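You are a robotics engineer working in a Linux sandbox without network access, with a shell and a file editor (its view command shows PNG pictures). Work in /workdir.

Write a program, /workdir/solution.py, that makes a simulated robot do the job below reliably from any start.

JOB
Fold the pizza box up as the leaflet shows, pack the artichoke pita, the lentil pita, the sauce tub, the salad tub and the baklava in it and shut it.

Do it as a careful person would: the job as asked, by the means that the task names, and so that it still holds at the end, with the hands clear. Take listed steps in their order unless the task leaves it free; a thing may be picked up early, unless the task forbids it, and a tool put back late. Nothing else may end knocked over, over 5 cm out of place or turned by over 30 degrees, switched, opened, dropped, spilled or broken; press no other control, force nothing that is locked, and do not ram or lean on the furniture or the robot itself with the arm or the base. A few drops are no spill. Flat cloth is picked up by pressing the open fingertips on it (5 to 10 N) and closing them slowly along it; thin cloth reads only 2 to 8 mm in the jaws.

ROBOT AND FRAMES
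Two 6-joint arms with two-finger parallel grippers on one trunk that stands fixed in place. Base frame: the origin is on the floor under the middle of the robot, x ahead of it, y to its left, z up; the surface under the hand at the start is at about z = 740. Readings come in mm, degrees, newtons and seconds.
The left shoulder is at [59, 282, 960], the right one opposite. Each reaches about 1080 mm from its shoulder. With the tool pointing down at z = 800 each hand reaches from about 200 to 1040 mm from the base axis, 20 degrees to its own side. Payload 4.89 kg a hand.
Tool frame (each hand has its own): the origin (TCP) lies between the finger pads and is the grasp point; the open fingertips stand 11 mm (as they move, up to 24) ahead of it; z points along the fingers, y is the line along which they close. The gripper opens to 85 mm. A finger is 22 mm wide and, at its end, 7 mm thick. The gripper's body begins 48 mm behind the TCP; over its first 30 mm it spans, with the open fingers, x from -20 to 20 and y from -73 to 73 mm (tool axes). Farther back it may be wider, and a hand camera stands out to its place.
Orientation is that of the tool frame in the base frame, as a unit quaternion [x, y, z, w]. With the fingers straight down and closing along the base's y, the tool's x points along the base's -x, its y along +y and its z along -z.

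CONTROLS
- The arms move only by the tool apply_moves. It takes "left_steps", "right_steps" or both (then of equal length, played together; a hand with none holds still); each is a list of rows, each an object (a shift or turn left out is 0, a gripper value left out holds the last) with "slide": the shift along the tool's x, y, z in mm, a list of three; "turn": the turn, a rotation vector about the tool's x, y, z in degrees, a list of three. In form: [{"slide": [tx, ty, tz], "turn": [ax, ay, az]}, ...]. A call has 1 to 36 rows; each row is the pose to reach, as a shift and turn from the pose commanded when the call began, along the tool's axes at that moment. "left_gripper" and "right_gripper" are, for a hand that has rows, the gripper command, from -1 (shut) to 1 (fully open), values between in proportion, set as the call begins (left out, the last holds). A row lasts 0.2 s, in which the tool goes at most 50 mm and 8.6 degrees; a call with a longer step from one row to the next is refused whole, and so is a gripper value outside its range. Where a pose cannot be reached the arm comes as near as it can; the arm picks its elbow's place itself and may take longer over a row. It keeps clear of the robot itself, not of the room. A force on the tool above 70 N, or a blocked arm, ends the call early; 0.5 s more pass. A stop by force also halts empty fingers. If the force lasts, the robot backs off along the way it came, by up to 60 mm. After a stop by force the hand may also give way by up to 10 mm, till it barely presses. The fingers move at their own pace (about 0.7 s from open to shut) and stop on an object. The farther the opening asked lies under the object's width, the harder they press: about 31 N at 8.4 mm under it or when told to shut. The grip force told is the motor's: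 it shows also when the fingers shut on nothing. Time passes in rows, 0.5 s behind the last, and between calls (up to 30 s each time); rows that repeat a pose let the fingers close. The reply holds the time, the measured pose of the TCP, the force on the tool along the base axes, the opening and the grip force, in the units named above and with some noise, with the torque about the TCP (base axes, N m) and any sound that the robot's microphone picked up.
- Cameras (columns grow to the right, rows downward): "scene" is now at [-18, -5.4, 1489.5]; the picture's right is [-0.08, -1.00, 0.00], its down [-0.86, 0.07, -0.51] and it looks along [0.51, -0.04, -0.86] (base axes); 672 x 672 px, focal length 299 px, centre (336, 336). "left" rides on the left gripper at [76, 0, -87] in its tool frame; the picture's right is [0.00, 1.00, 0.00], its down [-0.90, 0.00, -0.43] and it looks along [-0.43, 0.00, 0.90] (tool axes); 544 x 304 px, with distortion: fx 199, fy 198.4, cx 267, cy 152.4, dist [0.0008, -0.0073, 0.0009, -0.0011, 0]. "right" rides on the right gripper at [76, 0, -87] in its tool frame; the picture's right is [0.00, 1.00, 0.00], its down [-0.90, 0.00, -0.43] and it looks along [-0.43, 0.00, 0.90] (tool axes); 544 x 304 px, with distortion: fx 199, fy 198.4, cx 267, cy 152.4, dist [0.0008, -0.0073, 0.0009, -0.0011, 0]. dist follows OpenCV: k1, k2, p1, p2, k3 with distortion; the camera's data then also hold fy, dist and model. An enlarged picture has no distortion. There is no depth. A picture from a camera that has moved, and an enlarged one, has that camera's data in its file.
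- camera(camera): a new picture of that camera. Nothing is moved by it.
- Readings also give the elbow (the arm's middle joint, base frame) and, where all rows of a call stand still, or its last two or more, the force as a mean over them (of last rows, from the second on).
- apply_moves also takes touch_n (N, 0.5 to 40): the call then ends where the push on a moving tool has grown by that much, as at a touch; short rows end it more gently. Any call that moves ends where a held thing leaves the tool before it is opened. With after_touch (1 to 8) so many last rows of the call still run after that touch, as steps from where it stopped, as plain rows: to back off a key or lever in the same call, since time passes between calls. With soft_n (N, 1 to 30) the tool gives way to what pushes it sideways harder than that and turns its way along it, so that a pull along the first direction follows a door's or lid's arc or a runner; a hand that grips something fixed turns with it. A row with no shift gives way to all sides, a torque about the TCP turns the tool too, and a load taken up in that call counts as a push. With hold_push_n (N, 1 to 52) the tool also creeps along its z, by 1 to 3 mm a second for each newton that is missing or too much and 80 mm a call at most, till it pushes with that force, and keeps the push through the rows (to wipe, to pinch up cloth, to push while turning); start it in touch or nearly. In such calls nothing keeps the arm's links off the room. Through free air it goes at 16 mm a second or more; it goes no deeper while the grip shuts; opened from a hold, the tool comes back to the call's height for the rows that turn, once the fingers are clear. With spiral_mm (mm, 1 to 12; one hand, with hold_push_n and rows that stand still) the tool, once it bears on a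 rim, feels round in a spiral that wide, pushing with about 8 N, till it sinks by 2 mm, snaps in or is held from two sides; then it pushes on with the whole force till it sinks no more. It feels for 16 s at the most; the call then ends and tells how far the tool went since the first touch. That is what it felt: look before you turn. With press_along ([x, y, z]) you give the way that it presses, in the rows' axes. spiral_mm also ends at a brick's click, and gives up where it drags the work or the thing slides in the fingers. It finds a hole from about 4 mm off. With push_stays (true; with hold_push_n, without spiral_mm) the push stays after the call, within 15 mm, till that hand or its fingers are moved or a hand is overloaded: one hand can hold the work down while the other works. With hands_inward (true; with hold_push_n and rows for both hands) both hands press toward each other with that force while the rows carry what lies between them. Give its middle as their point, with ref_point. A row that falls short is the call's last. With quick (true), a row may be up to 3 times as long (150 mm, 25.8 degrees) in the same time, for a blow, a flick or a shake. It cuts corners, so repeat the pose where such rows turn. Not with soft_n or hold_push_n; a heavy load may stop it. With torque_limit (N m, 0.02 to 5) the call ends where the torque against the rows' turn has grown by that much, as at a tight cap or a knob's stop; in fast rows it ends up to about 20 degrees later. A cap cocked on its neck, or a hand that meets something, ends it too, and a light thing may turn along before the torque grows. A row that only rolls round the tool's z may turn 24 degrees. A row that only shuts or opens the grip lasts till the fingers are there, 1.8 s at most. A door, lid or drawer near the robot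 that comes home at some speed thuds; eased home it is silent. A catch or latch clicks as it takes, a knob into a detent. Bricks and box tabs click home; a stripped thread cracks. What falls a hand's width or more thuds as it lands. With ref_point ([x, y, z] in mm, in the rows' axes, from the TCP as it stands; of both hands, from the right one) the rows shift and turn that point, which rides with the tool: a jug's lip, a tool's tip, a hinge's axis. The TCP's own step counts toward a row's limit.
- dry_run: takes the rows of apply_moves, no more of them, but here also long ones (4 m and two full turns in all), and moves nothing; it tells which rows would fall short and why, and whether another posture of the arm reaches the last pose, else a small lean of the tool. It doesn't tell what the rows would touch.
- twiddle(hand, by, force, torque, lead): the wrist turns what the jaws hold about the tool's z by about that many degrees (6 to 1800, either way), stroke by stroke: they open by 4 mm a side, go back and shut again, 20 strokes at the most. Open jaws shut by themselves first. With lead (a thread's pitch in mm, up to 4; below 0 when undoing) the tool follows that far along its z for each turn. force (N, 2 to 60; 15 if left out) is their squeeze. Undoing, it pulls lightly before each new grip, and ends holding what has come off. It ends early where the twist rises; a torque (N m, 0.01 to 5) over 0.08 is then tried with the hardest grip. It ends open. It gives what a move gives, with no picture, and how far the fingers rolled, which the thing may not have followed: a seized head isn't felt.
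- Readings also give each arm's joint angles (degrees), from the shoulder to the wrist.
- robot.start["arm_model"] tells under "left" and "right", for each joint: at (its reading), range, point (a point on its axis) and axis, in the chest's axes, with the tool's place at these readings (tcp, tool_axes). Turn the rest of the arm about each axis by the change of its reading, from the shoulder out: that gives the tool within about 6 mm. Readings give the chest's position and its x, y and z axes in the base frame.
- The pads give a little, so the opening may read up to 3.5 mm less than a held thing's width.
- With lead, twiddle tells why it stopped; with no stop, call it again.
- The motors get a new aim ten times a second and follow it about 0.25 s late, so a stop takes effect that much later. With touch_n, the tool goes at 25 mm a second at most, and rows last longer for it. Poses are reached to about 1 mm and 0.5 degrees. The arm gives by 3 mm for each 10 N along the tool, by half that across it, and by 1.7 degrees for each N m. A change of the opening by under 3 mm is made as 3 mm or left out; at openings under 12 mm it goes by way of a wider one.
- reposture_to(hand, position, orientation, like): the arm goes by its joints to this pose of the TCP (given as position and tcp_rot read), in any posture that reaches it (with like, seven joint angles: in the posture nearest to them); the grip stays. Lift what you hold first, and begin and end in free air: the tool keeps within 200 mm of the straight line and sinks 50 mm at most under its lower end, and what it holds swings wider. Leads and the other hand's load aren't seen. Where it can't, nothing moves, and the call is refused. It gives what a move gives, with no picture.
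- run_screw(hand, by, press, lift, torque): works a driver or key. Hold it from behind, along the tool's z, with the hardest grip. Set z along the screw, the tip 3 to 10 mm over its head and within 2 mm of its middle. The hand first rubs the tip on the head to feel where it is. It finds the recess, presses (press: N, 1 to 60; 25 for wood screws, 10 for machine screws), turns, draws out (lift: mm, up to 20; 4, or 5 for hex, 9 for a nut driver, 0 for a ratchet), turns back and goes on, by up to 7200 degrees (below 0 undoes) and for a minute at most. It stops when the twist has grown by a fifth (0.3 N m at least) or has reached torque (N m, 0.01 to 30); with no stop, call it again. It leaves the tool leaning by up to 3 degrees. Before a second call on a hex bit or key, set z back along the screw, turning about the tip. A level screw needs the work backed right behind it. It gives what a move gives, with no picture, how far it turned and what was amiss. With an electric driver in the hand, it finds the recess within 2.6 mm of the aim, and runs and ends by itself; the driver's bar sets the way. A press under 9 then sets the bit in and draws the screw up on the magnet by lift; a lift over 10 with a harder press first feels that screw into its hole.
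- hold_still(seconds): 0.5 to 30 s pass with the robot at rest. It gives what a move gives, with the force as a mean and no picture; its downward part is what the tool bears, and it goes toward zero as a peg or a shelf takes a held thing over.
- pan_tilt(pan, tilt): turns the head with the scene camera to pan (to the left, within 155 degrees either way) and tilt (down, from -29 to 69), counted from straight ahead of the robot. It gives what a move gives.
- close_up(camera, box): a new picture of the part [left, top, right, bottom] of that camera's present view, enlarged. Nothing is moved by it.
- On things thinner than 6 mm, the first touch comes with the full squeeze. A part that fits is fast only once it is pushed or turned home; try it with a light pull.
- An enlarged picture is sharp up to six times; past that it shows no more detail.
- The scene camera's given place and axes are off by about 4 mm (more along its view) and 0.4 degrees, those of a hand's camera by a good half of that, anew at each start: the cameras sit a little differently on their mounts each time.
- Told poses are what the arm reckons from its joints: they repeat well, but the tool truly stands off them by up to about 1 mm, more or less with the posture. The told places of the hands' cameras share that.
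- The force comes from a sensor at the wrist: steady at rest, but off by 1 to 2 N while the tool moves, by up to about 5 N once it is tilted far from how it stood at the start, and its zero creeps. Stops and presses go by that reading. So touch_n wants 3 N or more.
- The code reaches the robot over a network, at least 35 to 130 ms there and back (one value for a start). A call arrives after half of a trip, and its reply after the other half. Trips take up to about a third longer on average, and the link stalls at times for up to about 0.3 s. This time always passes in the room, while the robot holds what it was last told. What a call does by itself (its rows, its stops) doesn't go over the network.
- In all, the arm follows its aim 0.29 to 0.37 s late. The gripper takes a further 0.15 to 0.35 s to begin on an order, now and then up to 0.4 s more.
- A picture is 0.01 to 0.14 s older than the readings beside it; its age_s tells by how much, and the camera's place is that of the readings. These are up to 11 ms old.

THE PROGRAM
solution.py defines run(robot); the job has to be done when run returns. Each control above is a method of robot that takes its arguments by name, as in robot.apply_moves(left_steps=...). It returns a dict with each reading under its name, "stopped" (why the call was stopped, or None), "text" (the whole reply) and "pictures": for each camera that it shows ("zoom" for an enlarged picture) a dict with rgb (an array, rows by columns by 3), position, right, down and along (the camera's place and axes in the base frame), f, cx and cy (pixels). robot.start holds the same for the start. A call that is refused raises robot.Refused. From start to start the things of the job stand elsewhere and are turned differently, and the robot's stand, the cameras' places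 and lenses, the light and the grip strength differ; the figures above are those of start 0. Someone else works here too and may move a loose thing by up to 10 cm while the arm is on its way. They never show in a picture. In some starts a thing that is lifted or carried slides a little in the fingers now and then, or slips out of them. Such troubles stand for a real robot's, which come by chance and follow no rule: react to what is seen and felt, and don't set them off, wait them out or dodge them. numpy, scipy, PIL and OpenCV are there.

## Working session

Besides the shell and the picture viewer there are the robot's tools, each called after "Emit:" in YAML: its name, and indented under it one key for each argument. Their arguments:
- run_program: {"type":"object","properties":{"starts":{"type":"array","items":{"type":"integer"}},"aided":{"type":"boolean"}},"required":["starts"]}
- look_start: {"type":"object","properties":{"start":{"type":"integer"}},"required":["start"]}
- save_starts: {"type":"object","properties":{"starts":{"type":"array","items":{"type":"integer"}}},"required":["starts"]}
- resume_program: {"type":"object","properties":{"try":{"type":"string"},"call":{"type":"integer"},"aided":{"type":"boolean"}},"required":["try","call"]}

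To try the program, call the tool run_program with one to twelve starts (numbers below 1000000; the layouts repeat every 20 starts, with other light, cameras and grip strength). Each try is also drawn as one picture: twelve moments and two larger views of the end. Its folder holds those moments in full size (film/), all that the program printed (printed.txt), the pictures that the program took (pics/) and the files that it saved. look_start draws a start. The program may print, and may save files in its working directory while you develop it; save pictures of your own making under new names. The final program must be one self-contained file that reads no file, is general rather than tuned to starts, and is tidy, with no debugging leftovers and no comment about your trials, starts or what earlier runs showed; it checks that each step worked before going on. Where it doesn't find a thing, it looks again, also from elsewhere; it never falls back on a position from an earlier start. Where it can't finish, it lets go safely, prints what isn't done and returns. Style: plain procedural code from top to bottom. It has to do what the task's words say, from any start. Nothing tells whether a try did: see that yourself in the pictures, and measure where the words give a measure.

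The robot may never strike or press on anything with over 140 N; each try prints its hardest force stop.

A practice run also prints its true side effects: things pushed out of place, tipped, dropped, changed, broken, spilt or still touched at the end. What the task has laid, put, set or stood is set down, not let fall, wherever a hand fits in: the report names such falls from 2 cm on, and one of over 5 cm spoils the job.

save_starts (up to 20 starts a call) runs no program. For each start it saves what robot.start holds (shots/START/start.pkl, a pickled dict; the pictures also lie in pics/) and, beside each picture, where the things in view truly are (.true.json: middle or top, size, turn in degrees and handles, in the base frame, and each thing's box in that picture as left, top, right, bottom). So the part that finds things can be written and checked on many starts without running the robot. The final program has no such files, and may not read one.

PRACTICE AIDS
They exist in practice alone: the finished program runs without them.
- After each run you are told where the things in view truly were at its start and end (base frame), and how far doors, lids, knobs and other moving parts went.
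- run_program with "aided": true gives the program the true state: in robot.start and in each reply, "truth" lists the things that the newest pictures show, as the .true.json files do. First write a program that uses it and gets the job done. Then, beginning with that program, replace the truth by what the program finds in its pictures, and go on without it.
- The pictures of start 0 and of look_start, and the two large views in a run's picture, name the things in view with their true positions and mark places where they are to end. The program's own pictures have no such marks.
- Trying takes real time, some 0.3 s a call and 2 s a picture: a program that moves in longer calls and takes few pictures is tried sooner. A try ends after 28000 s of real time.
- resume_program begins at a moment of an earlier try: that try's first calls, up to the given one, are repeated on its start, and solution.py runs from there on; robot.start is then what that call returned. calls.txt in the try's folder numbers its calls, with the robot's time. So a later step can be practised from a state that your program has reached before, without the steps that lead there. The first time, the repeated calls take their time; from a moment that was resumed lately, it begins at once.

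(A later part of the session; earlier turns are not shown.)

```bash
cd /workdir; ls; wc -l src/*; cat b.sh; cat lg.sh
```

```text
__pycache__
arr.py
b.sh
chk.py
cs.py
cs2.py
dev.py
ds.py
edges.json
edges.py
keep
kin.py
lay.py
lg.sh
mk.sh
mock.py
opt.py
opt2.py
pics
places.json
runs
shots
solution.py
src
start0
t_food.py
vt.py
  148 src/base.py
  109 src/dbg.py
    4 src/e1.py
  118 src/find.py
  392 src/fold.py
  111 src/look.py
   62 src/main.py
   41 src/model.py
  184 src/pack.py
  127 src/see.py
 1296 total
#!/bin/bash
cd /workdir; ./mk.sh src/base.py src/model.py src/see.py src/find.py src/look.py src/fold.py src/pack.py src/main.py src/dbg.py src/e1.py
#!/bin/bash
# lg.sh rundir from-step to-step [sed]
cd /workdir; sed -n "/^== ${2:-0} /,/^== ${3:-end} /p" runs/$1/log.txt | sed -E "${4:-}" | cut -c1-200
```

```bash
cd /workdir; cat src/base.py src/model.py src/see.py
```

```text
import re
import numpy as np
import cv2
from scipy.spatial.transform import Rotation as Rot

HANDS = ('left', 'right')
TABLE = 740.0
S = {}


class Trouble(Exception):
    """A move was stopped by force, or the box is not to be seen."""


def unit(v):
    v = np.asarray(v, float)
    return v / np.linalg.norm(v)


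def rot(axis, deg):
    return Rot.from_rotvec(unit(axis) * np.radians(deg)).as_matrix()


def note(reply):
    S['last'] = {**S.get('last', {}), **reply}
    return reply


def measured(hand):
    r = S['last']
    return np.array(r[hand + '_position'], float), Rot.from_quat(r[hand + '_tcp_rot']).as_matrix()


def force(hand):
    return np.array(S['last'][hand + '_ft_force'], float)


def opening(hand):
    return S['last'][hand + '_grip_width']


def between(a, b, t):
    turn = Rot.from_matrix(a[1].T @ b[1]).as_rotvec()
    return a[0] + (b[0] - a[0]) * t, a[1] @ Rot.from_rotvec(turn * t).as_matrix()


def gap(a, b):
    return np.linalg.norm(b[0] - a[0]), np.degrees(Rot.from_matrix(a[1].T @ b[1]).magnitude())


def play(paths, grips=None, step=45.0, restarts=4, **options):
    """Moves the hands together through their lists of TCP poses."""
    grips = grips or {}
    count = max(len(p) for p in paths.values())
    paths = {h: [S['aim'][h]] + list(p) + [p[-1]] * (count - len(p)) for h, p in paths.items()}
    rows = {h: [] for h in paths}
    for k in range(count):
        gaps = [gap(p[k], p[k + 1]) for p in paths.values()]
        n = max(1, int(np.ceil(max(max(d / step, a / 8.0) for d, a in gaps) - 1e-6)))
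        for h, p in paths.items():
            rows[h] += [between(p[k], p[k + 1], (i + 1) / n) for i in range(n)]
    first, total = 0, len(next(iter(rows.values())))
    while first < total:
        args = dict(options)
        for h in rows:
            p0, r0 = S['aim'][h]
            args[h + '_steps'] = [{'slide': (r0.T @ (p - p0)).tolist(),
                                   'turn': Rot.from_matrix(r0.T @ r).as_rotvec(degrees=True).tolist()}
                                  for p, r in rows[h][first:first + 36]]
            if h in grips:
                args[h + '_gripper'] = float(np.clip(grips[h] / 42.5 - 1, -1, 1))
        reply = note(S['robot'].apply_moves(**args))
        for h in rows:
            S['aim'][h] = rows[h][first:first + 36][-1]
            astray = np.linalg.norm(force(h)) < 3 and gap(S['aim'][h], measured(h))[0] > 2.5
            if reply['stopped'] or 'hold_push_n' in options or astray:
                S['aim'][h] = measured(h)
        if reply['stopped']:
            if 'left the tool' not in reply['stopped'] and 'as much as was asked' not in reply['stopped']:
                raise Trouble(reply['stopped'])
            if 'left the tool' in reply['stopped'] and restarts and not S.get('carried'):
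                done = first + int(re.search(r'in row (\d+)', reply['text']).group(1)) - 1
                return play({h: rows[h][done:] for h in rows}, grips, step, restarts - 1, **options)
            break
        first += 36
    return reply


def begin(robot):
    S.clear()
    S.update(robot=robot, folds={}, foods={}, holder=None, carried=None)
    note(robot.start)
    S['aim'] = {h: measured(h) for h in HANDS}


UP = np.array([0.0, 0.0, 1.0])
DOWN = np.diag([-1.0, 1.0, -1.0])
SIDE = {'left': 1, 'right': -1}
OTHER = {'left': 'right', 'right': 'left'}


def finger_length(width):
    return 24 - 57.15 * (1 - np.sqrt(1 - ((width / 2 - 6.5) / 57.15) ** 2))


def attitude(yaw, lean=(0, 0)):
    """The tool pointing down, turned by yaw, its upper end leaning toward x and y."""
    return Rot.from_rotvec([-lean[1], lean[0], 0], degrees=True).as_matrix() @ rot(UP, yaw) @ DOWN


def heading(hand, p):
    d = p[:2] - [60, 420 * SIDE[hand]]
    return np.degrees(np.arctan2(d[1], d[0]) + SIDE[hand] * np.arcsin(min(1, 137.5 / np.linalg.norm(d))))


def split(hand, pose):
    """Yaw and lean of a pose, the yaw within half a turn of the arm's heading."""
    p, r = pose
    up = -r[:, 2]
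    lean = up[:2] / max(np.linalg.norm(up[:2]), 1e-9) * np.degrees(np.arccos(np.clip(up[2], -1, 1)))
    flat = (attitude(0, lean) @ DOWN).T @ r @ DOWN
    ahead = heading(hand, p + 242 * up)
    return ahead + (np.degrees(np.arctan2(flat[1, 0], flat[0, 0])) - ahead + 180) % 360 - 180, lean


def swing(hand, a, b, parts=4):
    """Poses from a to b that turn the way which the wrist allows."""
    (ya, la), (yb, lb) = split(hand, a), split(hand, b)
    return [(a[0] + (b[0] - a[0]) * t, attitude(ya + (yb - ya) * t, la + (lb - la) * t))
            for t in np.arange(1, parts + 1) / parts]


def shifted(pose, by):
    return pose[0] + by, pose[1]


def raised(pose, height):
    p, r = pose
    return np.array([p[0], p[1], max(p[2], TABLE + height)]), r


def travel(goals, grips=None, height=100):
    """Takes the hands up, over and down to their goals."""
    paths = {}
    for hand, goal in goals.items():
        up = raised(S['aim'][hand], height)
        paths[hand] = [up] + swing(hand, up, raised(goal, height)) + [goal]
    return play(paths, grips)


def blank_panels():
    """name: (parent, the way it points from its crease, the crease's distance, outline), all in the flat blank."""
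    def both(*half):
        return list(half) + [(-x, y) for x, y in half[::-1]]

    panels = {'base': (None, (0, 1), 0, both((101.5, -106.5), (101.5, 106.5))),
              'front wall': ('base', (0, -1), 106.5, both((101.5, -106.5), (101.5, -160))),
              'wall top': ('front wall', (0, -1), 160, both((98.5, -160), (98.5, -166))),
              'inner wall': ('wall top', (0, -1), 166, both((98.5, -166), (98.5, -217.5))),
              'back wall': ('base', (0, 1), 106.5, both((101.5, 106.5), (101.5, 160))),
              'lid': ('back wall', (0, 1), 160, both((97, 160), (97, 362))),
              'lid flap': ('lid', (0, 1), 362, both((94, 362), (81, 406)))}
    side = [(101.5, -103.5), (154.5, -103.5), (154.5, 103.5), (101.5, 103.5)]
    wing = [(97, 165), (108, 170), (120.5, 181), (131.5, 196), (142, 214), (142, 339), (97, 357)]
    ear = [(104.5, 103.5), (152.5, 103.5), (152.5, 143.5), (143.5, 163), (104.5, 163)]
    tab = [(41, -217.5), (75, -217.5), (75, -220.5), (41, -220.5)]
    for s, name in FLANKS.items():
        panels[name + ' side'] = 'base', (s, 0), 101.5, [(s * x, y) for x, y in side]
        panels[name + ' wing'] = 'lid', (s, 0), 97, [(s * x, y) for x, y in wing]
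        panels[name + ' tab'] = 'inner wall', (0, -1), 217.5, [(s * x, y) for x, y in tab]
        for e, end in ENDS.items():
            panels[f'{name} {end} ear'] = name + ' side', (0, e), 103.5, [(s * x, e * y) for x, y in ear]
    return panels


FLANKS = {1: 'far', -1: 'near'}
ENDS = {-1: 'front', 1: 'back'}
PANELS = blank_panels()


def box_shape(guess):
    """The corners of each panel, for a guess at the box's place and at the angles of its creases."""
    frames, solids = {None: (np.array([guess['x'], guess['y'], TABLE + 1.5]), rot(UP, guess['yaw']))}, []
    for name, (parent, way, crease, outline) in PANELS.items():
        (p, r), way = frames[parent], np.array([*way, 0.0])
        turn = rot([way[1], -way[0], 0], guess[name]) if name in guess else np.eye(3)
        p, r = frames[name] = p + r @ (way - turn @ way) * crease, r @ turn
        solids.append(p + np.array([(x, y, z) for z in (1.5, -1.5) for x, y in outline]) @ r.T)
    return solids


def view_of(camera, picture):
    """A picture with its camera's place, and its colours as logarithms relative to the green table's."""
    rgb = cv2.GaussianBlur(picture['rgb'].astype(np.float32), (0, 0), 0.6)
    red, green, blue = cv2.split(np.log((rgb + 6) / (400 - rgb)))
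    tint = np.dstack([red - green, green - blue, green])
    table = (2 * green - red - blue > 0.38) & (red < green) & (blue < green) & (rgb[..., 1] > 50)
    if table.sum() > 3000:
        S['green', camera] = np.median(tint[table], axis=0)
    tint -= S.get(('green', camera), np.float32([-0.28, 0.3, -0.7]))
    share = tint[..., 0] / 0.58
    off = tint[..., 1] - 0.19 * share
    known = (off > -0.15) & (off < 0.16 + 0.12 * np.clip(share, 0, 2)) & (share < 1.8) & (rgb[..., 1] > 28)
    view = dict(camera=camera, tint=tint, tone=(np.clip(2 * share - 1, -1, 1) * known).astype(np.float32),
                position=np.array(picture['position'], float),
                axes=np.column_stack([picture[k] for k in ('right', 'down', 'along')]),
                focal=np.array([picture['f'], picture.get('fy', picture['f'])]),
                centre=np.array([picture['cx'], picture['cy']]) - 0.5, lens=picture.get('dist', [0] * 5))
    return remounted(view, S.get('mounts', {}))


def snap(camera):
    return view_of(camera, note(S['robot'].camera(camera=camera))['pictures'][camera])


def remounted(view, errors):
    """The view, with its camera shifted and turned on its mount."""
    error = np.array([errors.get((view['camera'], k), 0.0) for k in range(6)])
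    return dict(view, position=view['position'] + view['axes'] @ error[:3],
                axes=view['axes'] @ Rot.from_rotvec(error[3:], degrees=True).as_matrix())


def project(view, points):
    x, y, z = np.moveaxis((points - view['position']) @ view['axes'], -1, 0)
    x, y = x / np.maximum(z, 20), y / np.maximum(z, 20)
    (k1, k2, p1, p2, _), r = view['lens'], np.minimum(x * x + y * y, 3)
    gain = 1 + k1 * r + k2 * r * r
    bent = [x * gain + 2 * p1 * x * y + p2 * (r + 2 * x * x), y * gain + 2 * p2 * x * y + p1 * (r + 2 * y * y)]
    return (np.stack(bent, -1) * view['focal'] + view['centre']).astype(np.float32)


def sample(image, pixels):
    return cv2.remap(image, pixels[..., 0], pixels[..., 1], cv2.INTER_LINEAR)


def covered(view, solids):
    mask = np.zeros(view['tone'].shape, np.uint8)
    for corners in np.split(project(view, np.vstack(solids)), np.cumsum([len(s) for s in solids])[:-1]):
        cv2.fillConvexPoly(mask, cv2.convexHull(np.int32(corners * 16)), 1, shift=4)
    return mask


def overlap(views, solids):
    """The pixels of the thing's colour that the solids cover, less those of the table's."""
    return sum(float(np.vdot(covered(view, solids).astype(np.float32), view['tone'])) for view in views)


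def climb(views, shape, guess, steps, rounds=4):
    """Improves a guess in steps that are halved in each round."""
    best = overlap(views, shape(guess))
    for scale in 0.5 ** np.arange(rounds):
        for _ in range(12):
            before = best
            for key, step in steps.items():
                for trial in ({**guess, key: guess[key] + step * scale}, {**guess, key: guess[key] - step * scale}):
                    score = overlap(views, shape(trial))
                    if score > best:
                        guess, best = trial, score
            if best == before:
                break
    return guess


def outline_matches(view, solids, reach):
    """Points on the outline of the solids (as weights on their corners), its normals, and how far along these
    the picture's outline lies (nan where there is none). Also how many of the points lie on known ground."""
    corners = np.vstack(solids)
    pixels, spots, first = project(view, corners), [], 0
    for solid in solids:
        ring = first + cv2.convexHull(pixels[first:first + len(solid)], returnPoints=False)[:, 0]
        first += len(solid)
        for i, j in zip(ring, np.roll(ring, -1)):
            count = min(60, int(np.linalg.norm(pixels[j] - pixels[i]) / 4 + 0.5))
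            spots += [(i, j, (k + 0.5) / count) for k in range(count)]
    i, j, t = (np.array(column) for column in zip(*spots or [(0, 1, 0.5)]))
    weights = np.eye(len(corners))[i] * (1 - t[:, None]) + np.eye(len(corners))[j] * t[:, None]
    normals = (pixels[j] - pixels[i])[:, ::-1] * np.float32([1, -1])
    normals /= np.linalg.norm(normals, axis=1, keepdims=True) + 1e-6
    along = np.arange(-reach - 2, reach + 3, dtype=np.float32)
    lines = project(view, weights @ corners)[:, None] + along[:, None] * normals[:, None]
    free = sample(covered(view, solids), lines)[:, reach + 4] == 0
    tone = sample(view['tone'], lines)
    inner, before, after, outer = tone[:, :-5], tone[:, 2:-3], tone[:, 3:-2], tone[:, 5:]
    edge = (before > 0) & (after < 0) & (np.maximum(inner, tone[:, 1:-4]) > 0.4) & (outer < -0.5)
    offsets = np.where(edge, along[2:-3] + before / np.maximum(before - after, 1e-3), np.inf)
    nearest = offsets[np.arange(len(offsets)), np.abs(offsets).argmin(1)]
    clear = free & (np.abs(tone[:, [reach - 1, reach + 5]]).min(1) > 0.5)
    found = free & np.isfinite(nearest)
    return weights[found], normals[found], nearest[found], (clear | found).sum()


def refine(views, shape, guess, spreads, reaches=(10, 6, 4, 3, 3)):
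    """Fits the shape's outline to the views. Gives the better guess and the share of the outline that fits."""
    spread, moved = np.array(list(spreads.values()), float), np.zeros(len(spreads))

    def changed(by):
        return {**guess, **{key: guess.get(key, 0) + d for key, d in zip(spreads, by * spread)}}

    for reach in reaches:
        trials = [changed(moved + nudge) for nudge in np.vstack([0 * moved, 0.02 * np.eye(len(moved))])]
        shapes = [shape(trial) for trial in trials]
        slopes, gaps, seen = [], [], 0
        for view in views:
            weights, normals, offsets, count = outline_matches(remounted(view, trials[0]), shapes[0], reach)
            places = np.array([(project(remounted(view, trial), weights @ np.vstack(solids)) * normals).sum(1)
                               for trial, solids in zip(trials, shapes)])
            slopes.append((places[1:] - places[0]).T / 0.02)
            gaps.append(offsets)
            seen += count
        slopes, gaps, step = np.vstack(slopes), np.concatenate(gaps), 0 * moved
        for _ in range(4):
            trust = slopes.T / (1 + ((gaps - slopes @ step) * 4 / reach) ** 2)
            step = np.linalg.solve(trust @ slopes + np.eye(len(moved)), trust @ gaps - moved)
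        moved += step
    S['dbg'] = gaps - slopes @ step, np.sqrt(np.diag(np.linalg.inv(trust @ slopes + np.eye(len(moved))))) * spread
    return changed(moved), (np.abs(gaps - slopes @ step) < 1.5).sum() / max(seen, 20)
```

```bash
cd /workdir; cat src/find.py src/look.py
```

```text
PITA = [(-48, -26), (-49, -20), (-45, -7), (-37, 7), (-26, 18), (-13, 25), (0, 27)]
PITA += [(-x, y) for x, y in PITA[-2::-1]]
TUB = [(26.5 * np.cos(a), 26.5 * np.sin(a)) for a in np.arange(16) * np.pi / -8]
RHOMBUS = [(-34, 0), (0, 23), (34, 0), (0, -23)]
# lines: the ways along which the jaws may close; place: x, y and that way in the box; colours: of label and body.
FOODS = {
    'artichoke pita': dict(outline=PITA, height=26, width=54, grip=50.7, lines=[90], place=(29, 61, 104),
                           label=15.5, colours=[(-0.26, 0.16, 0), (0.32, -0.14, 0.95)]),
    'lentil pita': dict(outline=PITA, height=26, width=54, grip=50.7, lines=[90], place=(47, -8, 54),
                        label=15.5, colours=[(1.2, -0.03, -0.6), (0.75, 0.32, 0.2)]),
    'sauce tub': dict(outline=TUB, height=28, width=53, grip=49.5, lines=range(0, 180, 15), place=(2, -55, -11),
                      label=17, colours=[(1.37, 0.26, -0.3), (0.43, 0.03, 0.85)]),
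    'salad tub': dict(outline=TUB, height=28, width=53, grip=49.5, lines=range(0, 180, 15), place=(-55, -25, 101),
                      label=17, colours=[(-0.03, 0.5, -0.17), (0.27, 0.42, -0.03)]),
    'baklava': dict(outline=RHOMBUS, height=24, width=38, grip=35.3, lines=[56, -56], place=(-52, 43, 87),
                    label=8, colours=[(0.53, 0.77, 0.08), (0.86, 0.72, 0.17)])}


def rim(outline, spacing=4):
    """Points along a clockwise outline, and its outward normals there."""
    corners = np.array([(x, y, 0.0) for x, y in outline])
    spots = []
    for corner, side in zip(corners, np.roll(corners, -1, 0) - corners):
        count = max(1, int(np.linalg.norm(side) / spacing))
        spots += [(corner + side * (k + 0.5) / count, unit(np.cross(UP, side))) for k in range(count)]
    return [np.array(column) for column in zip(*spots)]


def food_rim(name):
    centre, yaw = S['foods'][name]
    return centre + rim(FOODS[name]['outline'])[0] @ rot(UP, yaw).T


def plan_view(view, low, high, z, step):
    """The view's tint and tone as seen from above on a level plane, and the points of the cells."""
    x, y = np.meshgrid(np.arange(low[0], high[0], step), np.arange(low[1], high[1], step), indexing='ij')
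    points = np.dstack([x, y, np.full(x.shape, z)]).astype(float)
    pixels = project(view, points)
    return sample(view['tint'], pixels), sample(view['tone'], pixels), points


def opened(mask, size):
    return cv2.morphologyEx(np.uint8(mask), cv2.MORPH_OPEN, np.ones(size, np.uint8)) > 0


def largest(mask):
    count, labels, stats, _ = cv2.connectedComponentsWithStats(np.uint8(mask))
    return labels == (1 + stats[1:, cv2.CC_STAT_AREA].argmax() if count > 1 else -1)


def survey(view):
    """Finds the green table and the foot of the leaflet on it. Gives a guess at the blank's place, or None."""
    tint, tone, points = plan_view(view, (100, -800), (1400, 1100), TABLE, 3)
    x, y = points[..., 0], points[..., 1]
    green = opened(tone < -0.5, (5, 5))
    green &= largest(cv2.dilate(np.uint8(green), np.ones((25, 25), np.uint8)))
    if green.sum() < 8000:
        return None
    (front, right), (back, left) = np.percentile(points[green][:, :2], (0.3, 99.7), axis=0)
    table = (x > front) & (x < back) & (y > right) & (y < left)
    blank = largest(opened(table & (tone > 0.5), (5, 5)))
    white = (tint[..., 0] > 0.1) & (tint[..., 1] < 0.05) & (tint[..., 2] > 0.15)
    leaflet = opened(table & white & (x > front + 250) & (y > right + 150), (1, 37))
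    if blank.sum() < 9000 or not leaflet.any():
        return None
    S['table'] = np.array([front * 1.03, right]), np.array([back, left])
    S['front'], S['foot'] = front * 1.03, x[leaflet].min() - 10
    return climb([view], box_shape, dict(x=x[blank].mean(), y=y[blank].mean() - 80, yaw=0), dict(x=32, y=32, yaw=12))


def spot_food(view, name, low, high, floor):
    """How well label and body of a food match at best within these bounds, and the middle of its top there."""
    food = FOODS[name]
    tint, tone, points = plan_view(view, np.subtract(low, 26), np.add(high, 26), floor + food['height'], 1.5)
    radius = np.hypot(*np.mgrid[-17:18, -17:18]) * 1.5
    zones = radius < food['label'] - 1, (radius > food['label'] + 1.5) & (radius < food['label'] + 8.5)
    match = 1 if floor > TABLE else np.minimum(1, 0.3 + 4 * cv2.blur(np.float32(tone < -0.5), (61, 61)))
    for colour, zone in zip(food['colours'], zones):
        scatter = np.float32([0.12 + 0.09 * abs(colour[0]), 0.08 + 0.16 * abs(colour[1]), 0.6])
        apart = (((tint - np.float32(colour)) / scatter) ** 2).sum(-1)
        match = match * cv2.filter2D(1 / (1 + apart / 4) ** 2, -1, np.float32(zone / zone.sum()))
    match, points = match[17:-17, 17:-17], points[17:-17, 17:-17]
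    best = np.unravel_index(match.argmax(), match.shape)
    return np.sqrt(match[best]), points[best]


def food_outline(view, name, top):
    """The middle and the turn at which the food's outline lies on the strongest edges."""
    food, best = FOODS[name], (-1, top, 0)
    shifts = np.array([(x, y, 0) for x in np.arange(-3, 4, 1.5) for y in np.arange(-3, 4, 1.5)])
    outline = rim(food['outline'])
    for yaw in [0] if food['outline'] is TUB else range(0, 360, 3):
        points, normals = (part @ rot(UP, yaw).T for part in outline)
        if food['outline'] is not TUB:
            facing = ((view['position'] - top - points) * normals).sum(1) > 0
            points[:, 2] = np.where(facing, 3 - food['height'], -3)
        inner, outer = (sample(view['tint'], project(view, top + points + shifts[:, None] + normals * d)) for d in (-2, 2))
        edges = np.sqrt(np.minimum(np.linalg.norm((inner - outer) * [1, 1, 0.5], axis=-1), 0.45)).mean(1)
        if edges.max() > best[0]:
            best = edges.max(), top + shifts[edges.argmax()], yaw
    return best[1] - UP * food['height'] / 2, best[2]


def in_box(point):
    return np.abs((point - S['box'][0]) @ S['box'][1])[:2].max() < 100


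def see_food(view, name, least=0.3):
    """Notes where the view shows this food, on the table or in the box. True if it does."""
    middle = S['box'][0][:2]
    found = [spot_food(view, name, *S['table'], TABLE), spot_food(view, name, middle - 95, middle + 95, TABLE + 3)]
    match, top = max((found[0][0] * (not in_box(found[0][1])), found[0][1]), found[1], key=lambda spot: spot[0])
    if match > least:
        S['foods'][name] = food_outline(view, name, top)
    log('see', name, view['camera'], '%.2f' % match, food_error(name) if match > least else 'NO')
    return match > least


def on_box(x, y, z):
    return S['box'][0] + S['box'][1] @ [x, y, z]


def box_yaw():
    return np.degrees(np.arctan2(S['box'][1][1, 0], S['box'][1][0, 0]))


def box_pose(point, yaw, lean=(0, 0), spot=(0, 0, 0)):
    """The TCP pose that puts a spot of the tool at a point of the box's frame."""
    r = S['box'][1] @ attitude(yaw, lean)
    return on_box(*point) - r @ np.array(spot, float), r


def box_guess():
    return dict(S['folds'], x=S['box'][0][0], y=S['box'][0][1], yaw=box_yaw())


def adopt(guess):
    S['box'] = np.array([guess['x'], guess['y'], TABLE]), rot(UP, guess['yaw'])
    S['folds'].update({name: guess[name] for name in PANELS if name in guess})


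def angle(name):
    return S['folds'].get(name, 0)


def fit_box(views, creases=()):
    """Notes the box's place and its angles, of which these creases' are in doubt. True if that fits the views."""
    guess = climb(views, box_shape, box_guess(), dict(x=16, y=16, yaw=4), 3)
    for name in creases:
        expected = guess.get(name, 0)
        guess[name] = max([expected, *range(-42, 115, 6)],
                          key=lambda a: overlap(views, box_shape({**guess, name: a})) - 2 * abs(a - expected))
    guess = climb(views, box_shape, guess, dict(x=4, y=4, yaw=1), 2)
    spreads = {name: 10 if name in creases else 2 for name in guess if name in PANELS}
    guess, fit = refine(views, box_shape, guess, dict(spreads, x=10, y=10, yaw=3))
    if fit > 0.6:
        adopt(guess)
    log_fit(views, guess, fit, creases)
    return fit > 0.6


def lookout(hand):
    return box_pose((0, 200, 230), 0, (15, 0)) if hand == 'left' else box_pose((-70, -130, 230), 0, (0, -12))


def views_from(poses):
    """Takes the hands up and, wide open, to these poses, and gives what their cameras see."""
    low = [hand for hand in poses if S['aim'][hand][0][2] < TABLE + 95]
    if low:
        play({hand: [raised(S['aim'][hand], 100)] for hand in low})
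    travel(poses, dict.fromkeys(poses, 85))
    return [snap(hand) for hand in poses]


def look(*creases):
    """Looks at the box with both hands. If it isn't as expected, looks again from higher up and with the head."""
    S['holder'] = None
    S['views'] = views_from({hand: lookout(hand) for hand in HANDS})
    if fit_box(S['views'], creases):
        return
    S['views'] = views_from({hand: shifted(lookout(hand), UP * 80) for hand in HANDS})
    if not fit_box(S['views'] + [snap('scene')], 2 * [*creases, *S['folds']]):
        raise Trouble('the box is not to be made out')


def find_blank():
    """Finds the table and the blank, and on the blank's outline how the cameras sit on their mounts."""
    S['mounts'] = {}
    scene = snap('scene')
    guess = survey(scene)
    if guess is None:
        travel({hand: (np.array([520, 560 * SIDE[hand], TABLE + 380]), DOWN) for hand in HANDS})
        note(S['robot'].pan_tilt(pan=10, tilt=55))
        return False
    adopt(guess)
    views = views_from({'left': box_pose((50, 270, 220), -90), 'right': box_pose((0, -160, 220), 90)})
    views += views_from({hand: lookout(hand) for hand in HANDS})
    errors = {(camera, k): (2 if k < 3 else 0.2) * (2 if camera == 'scene' else 1)
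              for camera in (*HANDS, 'scene') for k in range(6)}
    guess = climb(views, box_shape, guess, dict(x=8, y=8, yaw=2), 3)
    guess, fit = refine([*views, scene], box_shape, guess, dict(errors, x=10, y=10, yaw=3), (10, 8, 6, 4, 3, 3, 3))
    log_fit(views, guess, fit, ())
    log('mounts', *[np.round([guess[c, k] * (10 if k > 2 else 1) for k in range(6)], 1) for c in (*HANDS, 'scene')])
    if fit < 0.6:
        return False
    adopt(guess)
    S['mounts'] = {key: guess[key] for key in errors}
    S['views'] = [remounted(view, guess) for view in (scene, *views)]
    return survey(S['views'][0]) is not None


def find_food(name):
    """Looks for a food with the right hand from where it is, then from above the table and the box."""
    (front, right), (x, y, _) = S['table'][0], S['box'][0]
    spots = [(front + 180, right + 170), (min(front + 400, 860), right + 170), (x, y - 90), (front + 100, y - 150)]
    for spot in spots:
        if see_food(views_from({'right': (np.array([*spot, TABLE + 210]), DOWN)})[0], name):
            return True
    return False


def find_foods():
    """Notes where the foods are: from the last views, else by a search."""
    for name in FOODS:
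        if not any(see_food(view, name, 0.36) for view in S['views']) and not find_food(name):
            return False
    return True
```

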